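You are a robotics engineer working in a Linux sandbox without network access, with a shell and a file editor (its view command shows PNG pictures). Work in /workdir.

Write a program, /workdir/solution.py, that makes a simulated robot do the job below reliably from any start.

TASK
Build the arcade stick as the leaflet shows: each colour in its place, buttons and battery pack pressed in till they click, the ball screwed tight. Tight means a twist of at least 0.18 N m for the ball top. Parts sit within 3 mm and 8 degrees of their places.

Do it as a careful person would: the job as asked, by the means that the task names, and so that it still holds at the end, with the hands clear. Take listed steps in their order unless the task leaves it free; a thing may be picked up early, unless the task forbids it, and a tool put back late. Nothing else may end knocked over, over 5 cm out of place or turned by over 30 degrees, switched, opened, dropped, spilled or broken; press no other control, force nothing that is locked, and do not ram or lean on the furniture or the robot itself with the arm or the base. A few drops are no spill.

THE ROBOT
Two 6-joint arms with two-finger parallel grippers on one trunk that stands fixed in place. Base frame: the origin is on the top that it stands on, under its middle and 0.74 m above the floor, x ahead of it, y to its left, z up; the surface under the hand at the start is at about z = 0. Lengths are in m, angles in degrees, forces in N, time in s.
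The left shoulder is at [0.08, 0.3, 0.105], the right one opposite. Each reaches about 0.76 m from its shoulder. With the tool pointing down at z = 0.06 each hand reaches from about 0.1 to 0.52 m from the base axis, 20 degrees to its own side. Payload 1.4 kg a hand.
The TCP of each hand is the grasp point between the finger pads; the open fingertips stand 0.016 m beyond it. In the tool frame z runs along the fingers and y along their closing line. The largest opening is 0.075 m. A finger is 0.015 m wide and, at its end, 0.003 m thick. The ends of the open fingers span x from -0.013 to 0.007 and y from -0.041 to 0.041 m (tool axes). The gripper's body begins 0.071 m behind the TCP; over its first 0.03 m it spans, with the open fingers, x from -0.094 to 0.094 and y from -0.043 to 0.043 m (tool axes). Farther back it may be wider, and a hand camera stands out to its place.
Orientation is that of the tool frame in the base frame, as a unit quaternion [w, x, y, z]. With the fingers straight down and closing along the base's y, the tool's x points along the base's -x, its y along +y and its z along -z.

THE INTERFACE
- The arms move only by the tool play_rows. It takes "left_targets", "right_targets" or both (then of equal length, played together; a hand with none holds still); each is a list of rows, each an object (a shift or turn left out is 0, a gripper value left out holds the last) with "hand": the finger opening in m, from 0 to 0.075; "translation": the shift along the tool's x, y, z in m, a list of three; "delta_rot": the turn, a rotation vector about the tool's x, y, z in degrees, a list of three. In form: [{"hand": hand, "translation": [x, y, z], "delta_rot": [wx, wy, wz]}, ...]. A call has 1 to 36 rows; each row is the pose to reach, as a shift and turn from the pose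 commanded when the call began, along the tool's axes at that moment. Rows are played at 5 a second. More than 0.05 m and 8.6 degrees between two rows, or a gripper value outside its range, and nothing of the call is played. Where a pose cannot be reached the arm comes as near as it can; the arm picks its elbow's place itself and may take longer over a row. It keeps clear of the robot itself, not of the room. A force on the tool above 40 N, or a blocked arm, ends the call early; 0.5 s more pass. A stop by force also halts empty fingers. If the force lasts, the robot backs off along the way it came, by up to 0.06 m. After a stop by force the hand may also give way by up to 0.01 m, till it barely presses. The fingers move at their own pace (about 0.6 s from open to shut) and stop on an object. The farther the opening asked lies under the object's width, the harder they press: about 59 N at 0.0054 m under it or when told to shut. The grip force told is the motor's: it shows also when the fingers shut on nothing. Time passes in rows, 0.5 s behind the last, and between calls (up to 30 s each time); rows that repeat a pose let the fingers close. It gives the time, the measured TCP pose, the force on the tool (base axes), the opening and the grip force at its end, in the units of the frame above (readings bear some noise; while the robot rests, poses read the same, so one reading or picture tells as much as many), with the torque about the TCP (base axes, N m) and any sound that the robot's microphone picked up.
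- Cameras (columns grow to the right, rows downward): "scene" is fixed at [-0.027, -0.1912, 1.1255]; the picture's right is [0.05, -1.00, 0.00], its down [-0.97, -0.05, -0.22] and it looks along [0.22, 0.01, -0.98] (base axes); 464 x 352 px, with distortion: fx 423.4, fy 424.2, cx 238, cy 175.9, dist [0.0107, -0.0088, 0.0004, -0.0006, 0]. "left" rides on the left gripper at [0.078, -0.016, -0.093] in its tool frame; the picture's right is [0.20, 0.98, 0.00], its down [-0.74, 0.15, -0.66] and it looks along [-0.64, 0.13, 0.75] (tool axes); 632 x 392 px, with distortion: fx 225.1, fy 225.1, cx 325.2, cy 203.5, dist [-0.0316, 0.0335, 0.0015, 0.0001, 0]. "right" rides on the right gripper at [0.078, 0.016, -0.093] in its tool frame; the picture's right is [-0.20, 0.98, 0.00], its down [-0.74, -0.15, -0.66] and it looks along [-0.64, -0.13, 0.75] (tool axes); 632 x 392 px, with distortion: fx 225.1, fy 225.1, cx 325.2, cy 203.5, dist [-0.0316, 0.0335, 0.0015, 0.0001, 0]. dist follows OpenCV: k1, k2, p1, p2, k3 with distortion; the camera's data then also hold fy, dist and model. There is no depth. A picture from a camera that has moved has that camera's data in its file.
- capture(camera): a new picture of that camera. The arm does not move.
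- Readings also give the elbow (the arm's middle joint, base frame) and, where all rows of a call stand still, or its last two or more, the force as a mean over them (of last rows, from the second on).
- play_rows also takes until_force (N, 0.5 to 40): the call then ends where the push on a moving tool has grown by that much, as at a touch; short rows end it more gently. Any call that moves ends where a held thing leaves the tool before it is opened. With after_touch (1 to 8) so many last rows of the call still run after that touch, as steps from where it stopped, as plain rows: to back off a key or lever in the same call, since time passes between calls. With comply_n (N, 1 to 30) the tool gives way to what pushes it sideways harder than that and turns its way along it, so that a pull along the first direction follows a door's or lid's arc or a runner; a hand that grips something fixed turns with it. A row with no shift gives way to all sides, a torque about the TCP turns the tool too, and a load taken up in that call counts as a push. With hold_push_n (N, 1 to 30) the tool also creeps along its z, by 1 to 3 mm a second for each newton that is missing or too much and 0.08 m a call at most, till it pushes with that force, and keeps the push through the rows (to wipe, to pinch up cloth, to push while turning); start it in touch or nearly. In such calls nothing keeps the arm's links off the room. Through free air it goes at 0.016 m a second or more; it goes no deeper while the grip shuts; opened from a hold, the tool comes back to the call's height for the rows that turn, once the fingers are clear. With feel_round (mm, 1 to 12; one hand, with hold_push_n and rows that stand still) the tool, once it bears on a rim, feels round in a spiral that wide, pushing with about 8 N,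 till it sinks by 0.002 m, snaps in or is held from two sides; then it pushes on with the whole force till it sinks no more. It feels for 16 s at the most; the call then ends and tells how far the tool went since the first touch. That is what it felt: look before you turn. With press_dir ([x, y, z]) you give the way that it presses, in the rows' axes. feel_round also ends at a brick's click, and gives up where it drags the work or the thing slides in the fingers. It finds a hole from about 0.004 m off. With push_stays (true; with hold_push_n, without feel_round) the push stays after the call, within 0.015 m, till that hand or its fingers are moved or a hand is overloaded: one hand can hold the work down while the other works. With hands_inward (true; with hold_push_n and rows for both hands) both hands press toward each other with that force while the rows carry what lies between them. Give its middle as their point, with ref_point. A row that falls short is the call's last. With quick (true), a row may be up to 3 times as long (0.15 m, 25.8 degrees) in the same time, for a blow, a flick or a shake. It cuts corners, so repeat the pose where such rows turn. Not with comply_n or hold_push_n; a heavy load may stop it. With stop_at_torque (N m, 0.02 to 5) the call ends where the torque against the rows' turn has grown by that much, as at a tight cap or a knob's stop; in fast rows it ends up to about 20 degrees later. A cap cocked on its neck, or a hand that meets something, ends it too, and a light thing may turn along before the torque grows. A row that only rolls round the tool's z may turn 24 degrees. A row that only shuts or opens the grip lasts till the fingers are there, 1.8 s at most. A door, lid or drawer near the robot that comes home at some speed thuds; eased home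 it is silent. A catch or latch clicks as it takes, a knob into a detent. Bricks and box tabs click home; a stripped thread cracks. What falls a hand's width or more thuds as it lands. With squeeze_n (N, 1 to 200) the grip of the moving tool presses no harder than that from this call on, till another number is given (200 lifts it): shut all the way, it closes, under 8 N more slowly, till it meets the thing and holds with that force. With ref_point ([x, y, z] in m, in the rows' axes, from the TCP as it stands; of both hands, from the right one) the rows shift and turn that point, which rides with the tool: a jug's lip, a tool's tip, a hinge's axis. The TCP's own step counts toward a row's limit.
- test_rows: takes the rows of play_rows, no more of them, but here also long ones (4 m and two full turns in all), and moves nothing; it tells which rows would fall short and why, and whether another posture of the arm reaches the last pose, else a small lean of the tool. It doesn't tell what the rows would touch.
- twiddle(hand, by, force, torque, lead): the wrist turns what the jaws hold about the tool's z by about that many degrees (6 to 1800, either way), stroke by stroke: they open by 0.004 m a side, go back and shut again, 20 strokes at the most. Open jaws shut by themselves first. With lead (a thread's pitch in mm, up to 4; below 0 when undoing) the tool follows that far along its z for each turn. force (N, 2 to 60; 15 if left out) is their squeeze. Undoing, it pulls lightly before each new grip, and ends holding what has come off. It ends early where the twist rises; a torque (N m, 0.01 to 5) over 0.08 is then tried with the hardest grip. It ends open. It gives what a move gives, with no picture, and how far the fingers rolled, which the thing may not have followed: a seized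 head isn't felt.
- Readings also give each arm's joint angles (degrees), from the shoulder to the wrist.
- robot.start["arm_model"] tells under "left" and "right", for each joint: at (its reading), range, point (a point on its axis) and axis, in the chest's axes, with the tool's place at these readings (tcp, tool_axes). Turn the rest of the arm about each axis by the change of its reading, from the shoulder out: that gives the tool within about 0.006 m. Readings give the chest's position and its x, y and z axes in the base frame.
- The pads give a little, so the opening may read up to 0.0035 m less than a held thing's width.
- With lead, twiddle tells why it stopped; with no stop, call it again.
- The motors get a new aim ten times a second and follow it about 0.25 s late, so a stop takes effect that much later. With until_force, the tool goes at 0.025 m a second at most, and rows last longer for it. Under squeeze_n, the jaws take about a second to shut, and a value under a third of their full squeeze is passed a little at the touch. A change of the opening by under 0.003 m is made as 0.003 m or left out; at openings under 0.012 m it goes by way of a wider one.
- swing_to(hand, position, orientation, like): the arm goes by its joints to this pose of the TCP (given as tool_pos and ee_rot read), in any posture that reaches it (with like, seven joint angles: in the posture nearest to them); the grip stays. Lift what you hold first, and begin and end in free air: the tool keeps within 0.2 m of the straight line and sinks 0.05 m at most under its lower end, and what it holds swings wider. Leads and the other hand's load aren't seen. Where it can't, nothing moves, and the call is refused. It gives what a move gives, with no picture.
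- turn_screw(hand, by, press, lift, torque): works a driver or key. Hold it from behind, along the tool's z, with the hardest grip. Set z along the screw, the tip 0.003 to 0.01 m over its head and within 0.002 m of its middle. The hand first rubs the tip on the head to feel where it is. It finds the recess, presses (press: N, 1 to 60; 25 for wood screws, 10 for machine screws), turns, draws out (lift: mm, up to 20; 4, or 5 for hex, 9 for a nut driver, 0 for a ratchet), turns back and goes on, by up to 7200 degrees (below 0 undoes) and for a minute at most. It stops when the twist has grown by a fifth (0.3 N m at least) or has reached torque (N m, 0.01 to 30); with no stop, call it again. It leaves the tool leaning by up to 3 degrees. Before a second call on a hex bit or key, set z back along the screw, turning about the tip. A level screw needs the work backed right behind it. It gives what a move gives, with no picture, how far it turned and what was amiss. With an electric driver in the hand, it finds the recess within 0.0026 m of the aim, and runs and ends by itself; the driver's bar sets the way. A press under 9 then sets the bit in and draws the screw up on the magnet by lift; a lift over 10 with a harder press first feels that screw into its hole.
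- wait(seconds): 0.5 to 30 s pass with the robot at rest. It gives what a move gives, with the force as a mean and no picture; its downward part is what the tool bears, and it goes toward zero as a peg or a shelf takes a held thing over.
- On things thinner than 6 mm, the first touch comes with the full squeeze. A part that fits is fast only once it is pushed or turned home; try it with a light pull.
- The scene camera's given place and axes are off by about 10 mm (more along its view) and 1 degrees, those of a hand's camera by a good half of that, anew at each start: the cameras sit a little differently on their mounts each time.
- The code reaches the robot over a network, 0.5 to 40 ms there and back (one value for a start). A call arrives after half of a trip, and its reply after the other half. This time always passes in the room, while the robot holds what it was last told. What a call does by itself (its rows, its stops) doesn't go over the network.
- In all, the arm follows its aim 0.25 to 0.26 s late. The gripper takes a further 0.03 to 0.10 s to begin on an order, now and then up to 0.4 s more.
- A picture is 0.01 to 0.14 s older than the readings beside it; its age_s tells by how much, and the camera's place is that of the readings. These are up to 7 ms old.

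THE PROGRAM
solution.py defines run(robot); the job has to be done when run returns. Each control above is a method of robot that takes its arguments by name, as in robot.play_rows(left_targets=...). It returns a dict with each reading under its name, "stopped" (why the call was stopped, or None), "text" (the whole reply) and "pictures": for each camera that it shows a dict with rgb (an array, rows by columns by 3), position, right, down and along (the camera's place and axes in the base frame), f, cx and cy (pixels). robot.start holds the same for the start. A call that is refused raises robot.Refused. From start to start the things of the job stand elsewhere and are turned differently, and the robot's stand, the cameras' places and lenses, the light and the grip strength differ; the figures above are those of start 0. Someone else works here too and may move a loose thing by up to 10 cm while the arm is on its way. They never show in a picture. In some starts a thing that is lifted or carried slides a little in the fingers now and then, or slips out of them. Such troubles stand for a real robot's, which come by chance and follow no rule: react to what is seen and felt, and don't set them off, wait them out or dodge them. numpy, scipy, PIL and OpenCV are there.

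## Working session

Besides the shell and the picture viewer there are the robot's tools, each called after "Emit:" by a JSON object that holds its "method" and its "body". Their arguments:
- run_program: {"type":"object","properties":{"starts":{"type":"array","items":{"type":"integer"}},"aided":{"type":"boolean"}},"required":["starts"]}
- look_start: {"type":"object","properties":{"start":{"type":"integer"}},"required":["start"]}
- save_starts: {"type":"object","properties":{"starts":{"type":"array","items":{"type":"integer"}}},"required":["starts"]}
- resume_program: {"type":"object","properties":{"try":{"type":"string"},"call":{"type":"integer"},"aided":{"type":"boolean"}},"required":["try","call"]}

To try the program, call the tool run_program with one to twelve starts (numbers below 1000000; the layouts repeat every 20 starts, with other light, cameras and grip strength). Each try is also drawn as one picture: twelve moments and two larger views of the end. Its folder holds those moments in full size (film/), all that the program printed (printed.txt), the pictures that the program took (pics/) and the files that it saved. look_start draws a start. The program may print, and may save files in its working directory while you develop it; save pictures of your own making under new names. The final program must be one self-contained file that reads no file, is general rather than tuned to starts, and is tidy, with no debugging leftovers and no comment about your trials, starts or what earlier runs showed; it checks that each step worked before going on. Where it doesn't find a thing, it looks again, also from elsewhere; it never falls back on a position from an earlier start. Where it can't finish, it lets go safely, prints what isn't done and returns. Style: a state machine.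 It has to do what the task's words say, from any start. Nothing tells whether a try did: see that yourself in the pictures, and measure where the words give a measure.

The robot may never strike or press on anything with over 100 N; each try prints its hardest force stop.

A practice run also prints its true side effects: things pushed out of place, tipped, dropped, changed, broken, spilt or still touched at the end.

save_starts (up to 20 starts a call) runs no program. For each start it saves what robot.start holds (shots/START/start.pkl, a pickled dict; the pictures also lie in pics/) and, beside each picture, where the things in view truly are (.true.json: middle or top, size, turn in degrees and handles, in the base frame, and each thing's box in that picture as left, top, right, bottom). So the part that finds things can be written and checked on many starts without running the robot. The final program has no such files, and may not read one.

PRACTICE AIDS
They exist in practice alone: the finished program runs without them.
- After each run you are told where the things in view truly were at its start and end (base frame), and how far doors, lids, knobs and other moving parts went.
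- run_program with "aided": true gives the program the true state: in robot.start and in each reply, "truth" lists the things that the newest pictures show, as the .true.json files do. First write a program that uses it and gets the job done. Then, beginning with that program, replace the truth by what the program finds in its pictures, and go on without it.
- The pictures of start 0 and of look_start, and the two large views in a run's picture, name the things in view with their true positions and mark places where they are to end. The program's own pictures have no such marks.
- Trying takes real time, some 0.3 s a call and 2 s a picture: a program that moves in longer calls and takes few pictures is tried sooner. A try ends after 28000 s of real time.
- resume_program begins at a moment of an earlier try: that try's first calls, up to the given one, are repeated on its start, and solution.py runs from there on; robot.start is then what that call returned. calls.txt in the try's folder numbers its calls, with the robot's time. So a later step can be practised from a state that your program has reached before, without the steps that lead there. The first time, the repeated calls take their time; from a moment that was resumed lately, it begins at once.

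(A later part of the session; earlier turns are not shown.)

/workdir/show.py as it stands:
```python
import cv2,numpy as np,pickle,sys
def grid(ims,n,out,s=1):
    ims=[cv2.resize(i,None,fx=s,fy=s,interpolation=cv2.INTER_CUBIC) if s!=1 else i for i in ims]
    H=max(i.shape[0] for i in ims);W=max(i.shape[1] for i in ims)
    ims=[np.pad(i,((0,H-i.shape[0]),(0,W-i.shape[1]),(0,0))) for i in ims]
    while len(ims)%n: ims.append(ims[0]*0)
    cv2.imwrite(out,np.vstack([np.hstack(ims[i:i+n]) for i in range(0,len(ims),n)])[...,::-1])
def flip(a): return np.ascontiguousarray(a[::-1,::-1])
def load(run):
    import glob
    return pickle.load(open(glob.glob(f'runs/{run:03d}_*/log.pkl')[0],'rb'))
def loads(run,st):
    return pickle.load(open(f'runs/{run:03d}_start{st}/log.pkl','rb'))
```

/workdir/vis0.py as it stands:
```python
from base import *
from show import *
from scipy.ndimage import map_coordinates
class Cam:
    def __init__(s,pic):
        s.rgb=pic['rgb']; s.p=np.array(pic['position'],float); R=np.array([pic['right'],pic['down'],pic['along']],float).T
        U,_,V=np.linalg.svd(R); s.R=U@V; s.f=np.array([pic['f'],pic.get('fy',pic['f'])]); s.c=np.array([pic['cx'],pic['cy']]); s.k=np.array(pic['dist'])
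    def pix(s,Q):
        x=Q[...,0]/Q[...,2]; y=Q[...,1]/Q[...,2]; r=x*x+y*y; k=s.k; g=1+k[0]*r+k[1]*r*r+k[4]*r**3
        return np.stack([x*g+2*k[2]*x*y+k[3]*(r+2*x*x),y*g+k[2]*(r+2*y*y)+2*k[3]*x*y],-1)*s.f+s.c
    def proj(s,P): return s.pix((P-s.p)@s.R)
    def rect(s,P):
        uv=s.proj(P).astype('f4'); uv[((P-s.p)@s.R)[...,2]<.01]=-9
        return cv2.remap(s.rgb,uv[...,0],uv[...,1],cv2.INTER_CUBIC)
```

View /workdir/v/a.png

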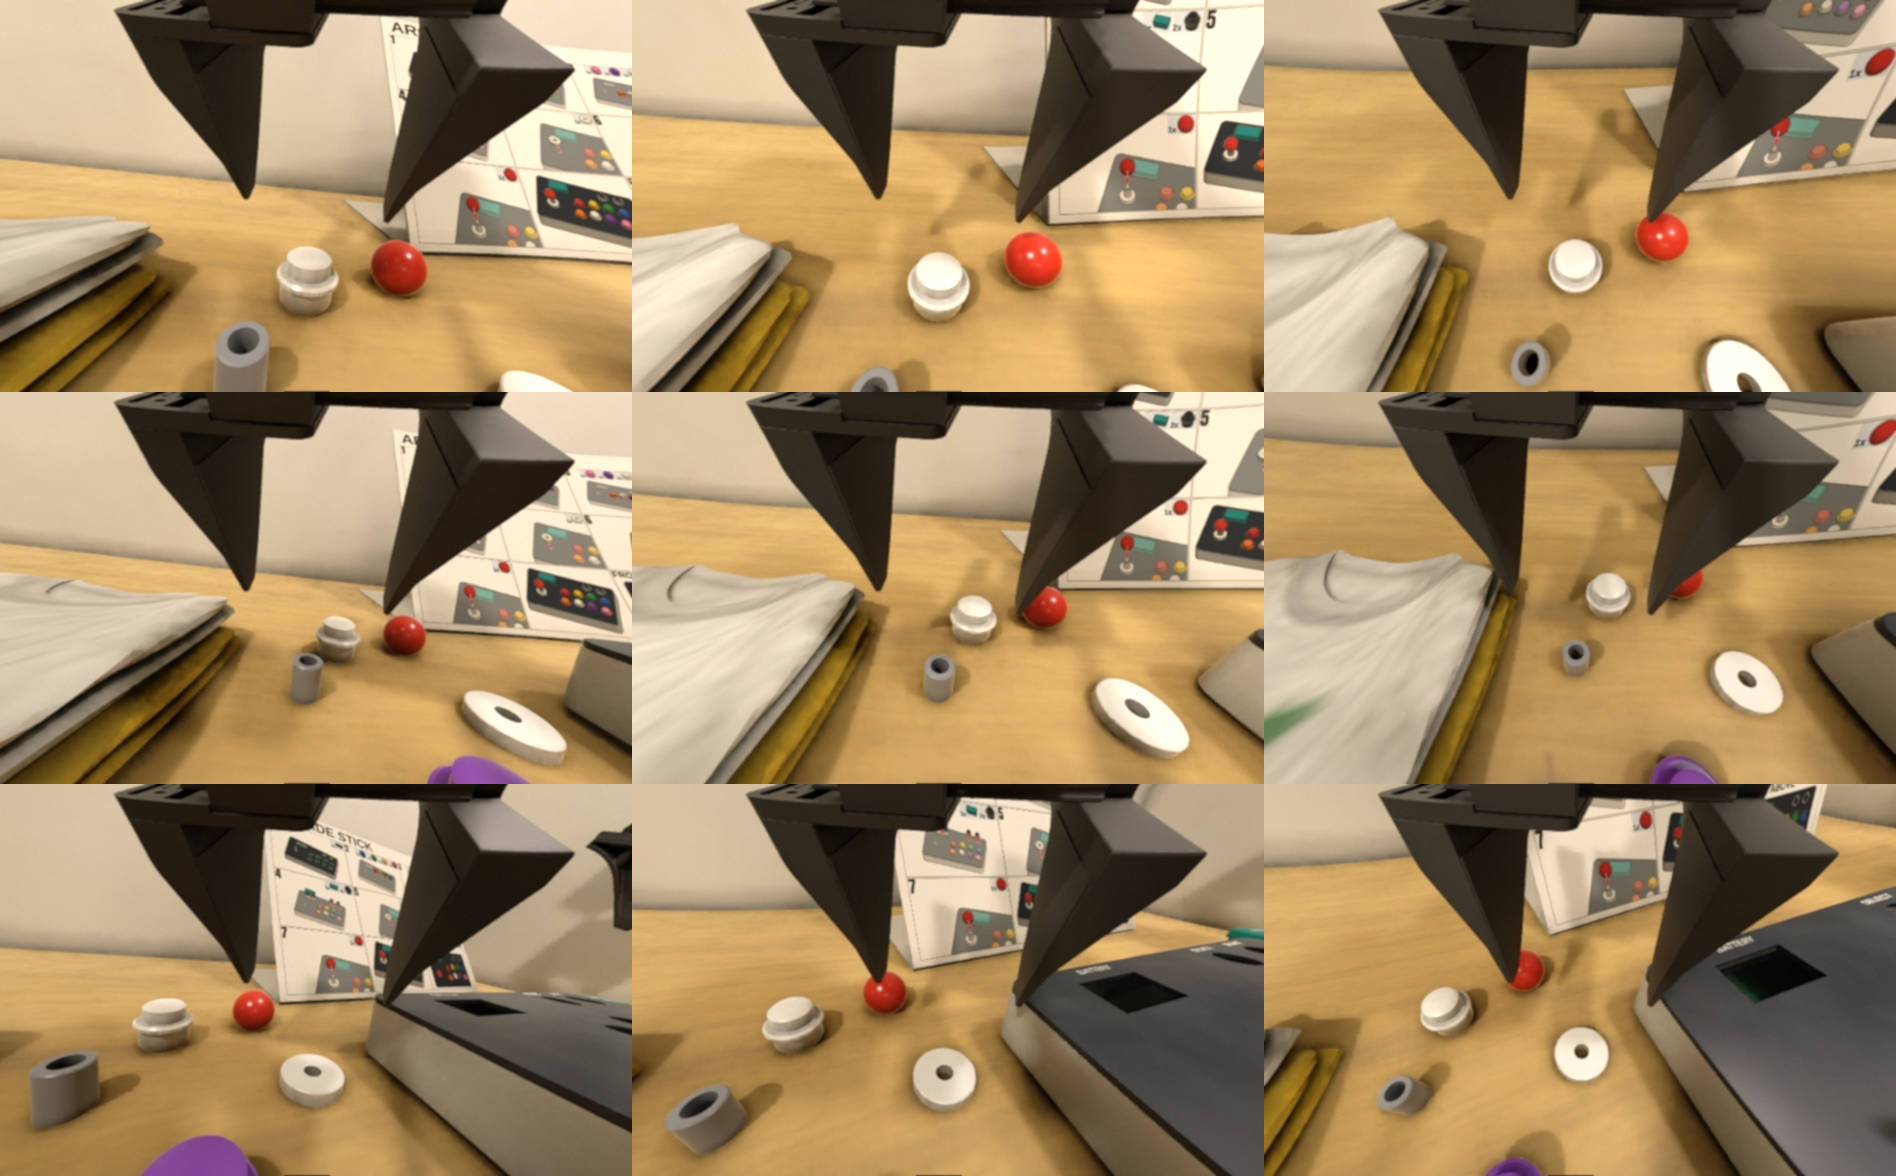

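```bash
cd /workdir && cat > t.py <<'E'
from vis0 import *
L=[e for e in loads(5,30) if e['kind']=='cap']
K=[e for e in load(4) if e['kind']=='cap' and e['c']!='scene']
print([(i,e['c'],e['tag'],e['r'][e['c']+'_tool_pos']) for i,e in enumerate(K)][:16])
ims=[flip(L[i]['pic']['rgb']) for i in (24,26,27,30,31)]+[flip(K[i]['pic']['rgb']) for i in (0,2,5,9)]
grid(ims[:9],3,'v/a.png')
E
python t.py; ls v
```

```text
[(0, 'right', 'case', [0.2593, -0.1246, 0.138]), (1, 'right', 'case', [0.2629, -0.1214, 0.0924]), (2, 'right', 'case', [0.2868, -0.0929, 0.0756]), (3, 'right', 'case', [0.2317, -0.0922, 0.0734]), (4, 'right', 'case', [0.2638, -0.0622, 0.1526]), (5, 'right', 'case', [0.2647, -0.0422, 0.0836]), (6, 'right', 'case', [0.2635, -0.038, 0.1154]), (7, 'right', 'case', [0.2235, -0.0427, 0.1181]), (8, 'right', 'case', [0.3011, -0.06, 0.1218]), (9, 'left', 'case', [0.2638, 0.0384, 0.1401]), (10, 'left', 'case', [0.2626, 0.0395, 0.1286]), (11, 'left', 'case', [0.2891, 0.0085, 0.1124]), (12, 'left', 'case', [0.2325, 0.0094, 0.106]), (13, 'left', 'case', [0.2637, -0.0426, 0.118]), (14, 'left', 'case', [0.2601, -0.0422, 0.1144]), (15, 'left', 'case', [0.2246, -0.0407, 0.1161])]
a.png
b.png
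scene0.png
scene1.png
scene2.png
scene3.png
scene4.png
```

View /workdir/v/a.png

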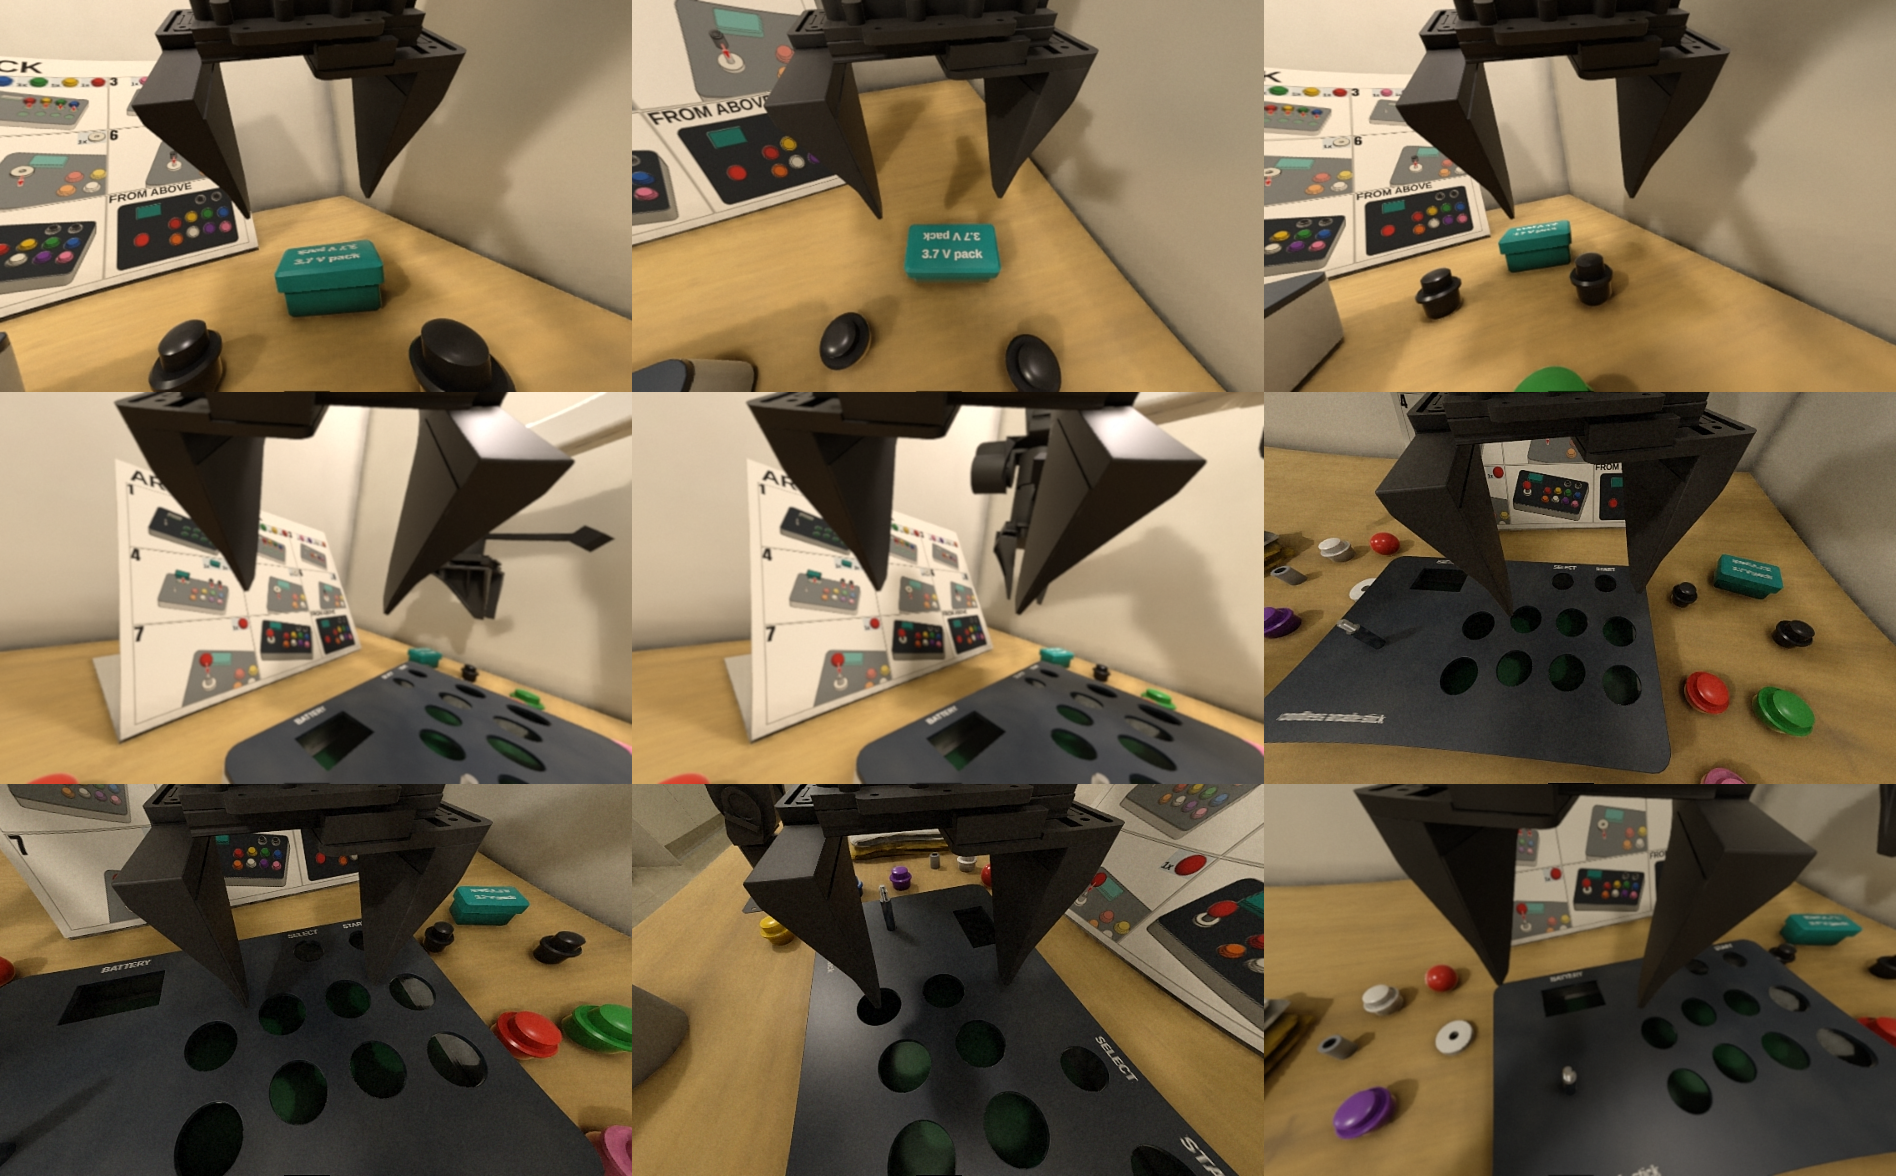

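```bash
cd /workdir && cat > t.py <<'E'
from vis0 import *
out=[]
def chroma(rgb,s=1.):
    im=cv2.GaussianBlur(rgb.astype('f4'),(0,0),s)+4; l=np.log(im)
    return np.dstack([l[...,0]-l[...,1],l[...,2]-l[...,1],l.mean(2)])
for i in (0,3,7,10,11,17):
    d=pickle.load(open(f'shots/{i}/start.pkl','rb')); rgb=d['pictures']['scene']['rgb']; c=chroma(rgb)
    m=(c[...,0]>.08)&(c[...,1]<-.35)
    w=np.median(c[m],0); print(i,w,c[m].std(0))
    D=c-w; 
    vis=np.dstack([128+D[...,0]*500,128+D[...,2]*0,128+D[...,1]*250]).clip(0,255).astype('u1')
    out+= [rgb,vis]
grid(out,4,'v/a.png')
E
python t.py
```

```text
0 [ 0.26249313 -0.60152245  4.762133  ] [0.06128343 0.11488562 0.27203682]
3 [ 0.20453405 -0.5080738   4.753578  ] [0.05192659 0.0827405  0.27961075]
7 [ 0.22128725 -0.5582864   4.682417  ] [0.06211929 0.10245627 0.28968772]
10 [ 0.25654602 -0.57968044  4.634096  ] [0.0794499  0.12970465 0.32696152]
11 [ 0.22183537 -0.45418072  4.8903813 ] [0.0532192  0.09447642 0.24155547]
17 [ 0.2901547 -0.5962864  4.6139164] [0.0637592  0.11020695 0.28577825]
```

View /workdir/v/a.png

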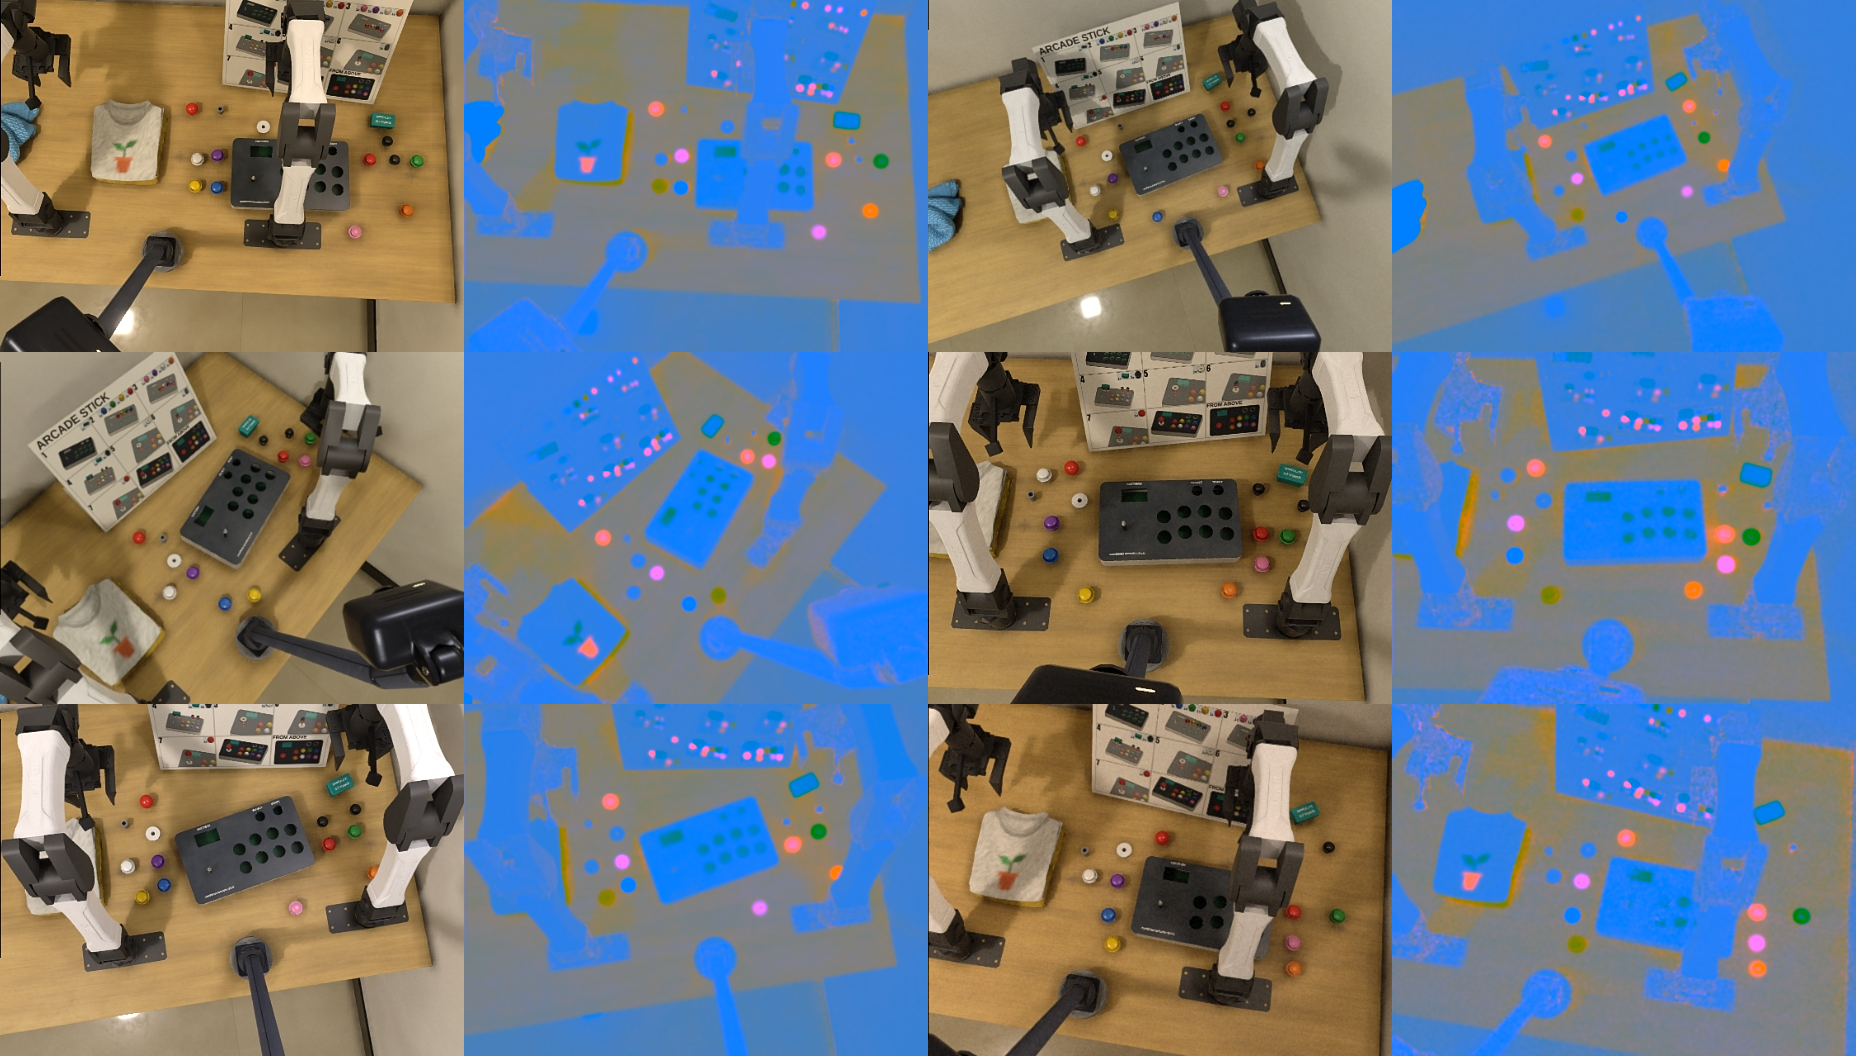

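```bash
mkdir -p /workdir/src && cd /workdir && cat > src/s1.py <<'E'
"""Builds the arcade stick: buttons, battery pack, dust cover, sleeve and ball top.

Lengths are in metres, angles in degrees, poses are 4 x 4 matrices in the base frame.
"""
import itertools
from dataclasses import dataclass

import cv2
import numpy as np
from scipy import ndimage
from scipy.spatial.transform import Rotation

MM = 0.001


# ---------------------------------------------------------------- geometry

def shift(x=0.0, y=0.0, z=0.0):
    pose = np.eye(4)
    pose[:3, 3] = x, y, z
    return pose


def turn(axis, degrees):
    i, j = {"x": (1, 2), "y": (2, 0), "z": (0, 1)}[axis]
    pose = np.eye(4)
    pose[i, i] = pose[j, j] = np.cos(np.radians(degrees))
    pose[j, i] = np.sin(np.radians(degrees))
    pose[i, j] = -pose[j, i]
    return pose


def inv(pose):
    return np.linalg.inv(pose)


def carry(pose, points):
    return points @ pose[:3, :3].T + pose[:3, 3]


def from_step(step):
    """Pose from a shift and a rotation vector."""
    pose = shift(*step[:3])
    pose[:3, :3] = cv2.Rodrigues(np.radians(np.asarray(step[3:], float)))[0]
    return pose


def to_step(pose):
    return np.r_[pose[:3, 3], Rotation.from_matrix(pose[:3, :3]).as_rotvec(degrees=True)]


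def yaw_of(pose):
    return np.degrees(np.arctan2(pose[1, 0], pose[0, 0]))


def tilt_of(pose):
    return np.degrees(np.arccos(np.clip(pose[2, 2], -1, 1)))


def wrap(degrees, period=360):
    return (degrees + period / 2) % period - period / 2


def apart(a, b):
    """Level distance between two poses."""
    return np.hypot(*(a[:2, 3] - b[:2, 3]))


DOWN = turn("y", 180)
SIDES = {"left": -1, "right": 1}
UPPER_ARM, FOREARM, WRIST, ELBOW_CRANK = 0.264, 0.2523, 0.074, 13.77
FLANGE_TO_TCP = shift(0.044, 0, 0.1663)
JOINT_LOW = np.array([-148, -88, 20, -87, 2, -117])
JOINT_HIGH = np.array([173, 118, 175, 87, 178, 117])


def foot(side):
    return shift(0.06, -0.3 * side, 0.105)


def links(side, q):
    """Frames of the shoulder, the elbow, the two wrist joints and the TCP."""
    shoulder = foot(side) @ turn("z", side * q[0]) @ shift(0.02) @ turn("y", q[1])
    elbow = shoulder @ shift(z=UPPER_ARM) @ turn("y", q[2] - ELBOW_CRANK)
    wrist = elbow @ shift(z=FOREARM) @ turn("y", q[3] + ELBOW_CRANK)
    flange = wrist @ shift(z=WRIST) @ turn("x", side * (q[4] - 90)) @ turn("z", side * q[5])
    return shoulder, elbow, wrist, flange, flange @ FLANGE_TO_TCP


def forward(side, q):
    return links(side, q)[-1]


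def inverse(side, tool):
    """Joint angles for a TCP pose; beyond its reach the elbow comes out past its range."""
    flange = inv(foot(side)) @ tool @ inv(FLANGE_TO_TCP)
    x, y, z = flange[:3, 3]
    azimuth = np.degrees(np.arctan2(y, x))
    m = turn("z", -azimuth) @ flange
    pitch = np.arctan2(m[0, 2], m[2, 2]) % (2 * np.pi)
    lean, roll = np.degrees([-np.arcsin(m[1, 2]), np.arctan2(m[1, 0], m[1, 1])])
    out, up = np.hypot(x, y) - 0.02 - WRIST * np.sin(pitch), z - WRIST * np.cos(pitch)
    cosine = (out ** 2 + up ** 2 - UPPER_ARM ** 2 - FOREARM ** 2) / (2 * UPPER_ARM * FOREARM)
    bend = np.arccos(np.clip(cosine, -1, 1))
    lift = np.degrees(np.arctan2(out, up) - np.arctan2(FOREARM * np.sin(bend), UPPER_ARM + FOREARM * np.cos(bend)))
    elbow = np.degrees(bend) + ELBOW_CRANK
    return np.array([side * azimuth, lift, elbow, np.degrees(pitch) - lift - elbow, 90 + side * lean, side * roll])


def joint_room(q):
    """Degrees left to the nearest end of a joint's range."""
    return min((q - JOINT_LOW).min(), (JOINT_HIGH - q).min())

E
cat > src/s2.py <<'E'

# ---------------------------------------------------------------- the kit and the gripper

def lathe(*profile, sides=40):
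    """Corners of a convex turned body, from (radius, height) pairs in mm."""
    angle = np.linspace(0, 2 * np.pi, sides, endpoint=False)
    return np.vstack([np.c_[r * np.cos(angle), r * np.sin(angle), np.full(sides, z)] for r, z in profile]) * MM


def slab(length, width, corner, *heights):
    """Corners of a box with rounded upright edges, from sizes in mm."""
    rim = lathe((corner, 0), sides=24) @ turn("z", 7.5)[:3, :3].T
    rim[:, :2] += np.sign(rim[:, :2]) * (np.array([length, width]) / 2 - corner) * MM
    return np.vstack([rim + [0, 0, z * MM] for z in heights])


E
cat > t.py <<'E'
from vis0 import *
out=[]
for st in (30,50,70):
  L=[e for e in loads(5,st) if e['kind']=='cap']
  print(st,[(i,e['tag']) for i,e in enumerate(L) if i>11 and i%3==0])
L=[e for e in loads(5,30) if e['kind']=='cap']
def crop(e,c,w=48): 
    im=flip(e['pic']['rgb']); return cv2.resize(im[c[1]-w:c[1]+w,c[0]-w:c[0]+w],None,fx=5,fy=5,interpolation=cv2.INTER_CUBIC)
out=[crop(L[12],(307,280)),crop(L[12],(398,268)),crop(L[18],(162,240)),crop(L[18],(312,295)),crop(L[18],(64,305)),crop(L[24],(330,278),64)[80:560,80:560],crop(L[27],(175,292)),crop(L[27],(272,246))]
grid(out,4,'v/a.png')
E
python t.py
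```

```text
30 [(12, 'white arcade button'), (15, 'lever sleeve'), (18, 'dust cover'), (21, 'ball top'), (24, 'battery pack'), (27, 'small black button'), (30, 'grip')]
50 [(12, 'white arcade button'), (15, 'lever sleeve'), (18, 'dust cover'), (21, 'ball top'), (24, 'battery pack'), (27, 'small black button'), (30, 'grip')]
70 [(12, 'white arcade button'), (15, 'lever sleeve'), (18, 'dust cover'), (21, 'ball top'), (24, 'battery pack'), (27, 'small black button'), (30, 'grip')]
```

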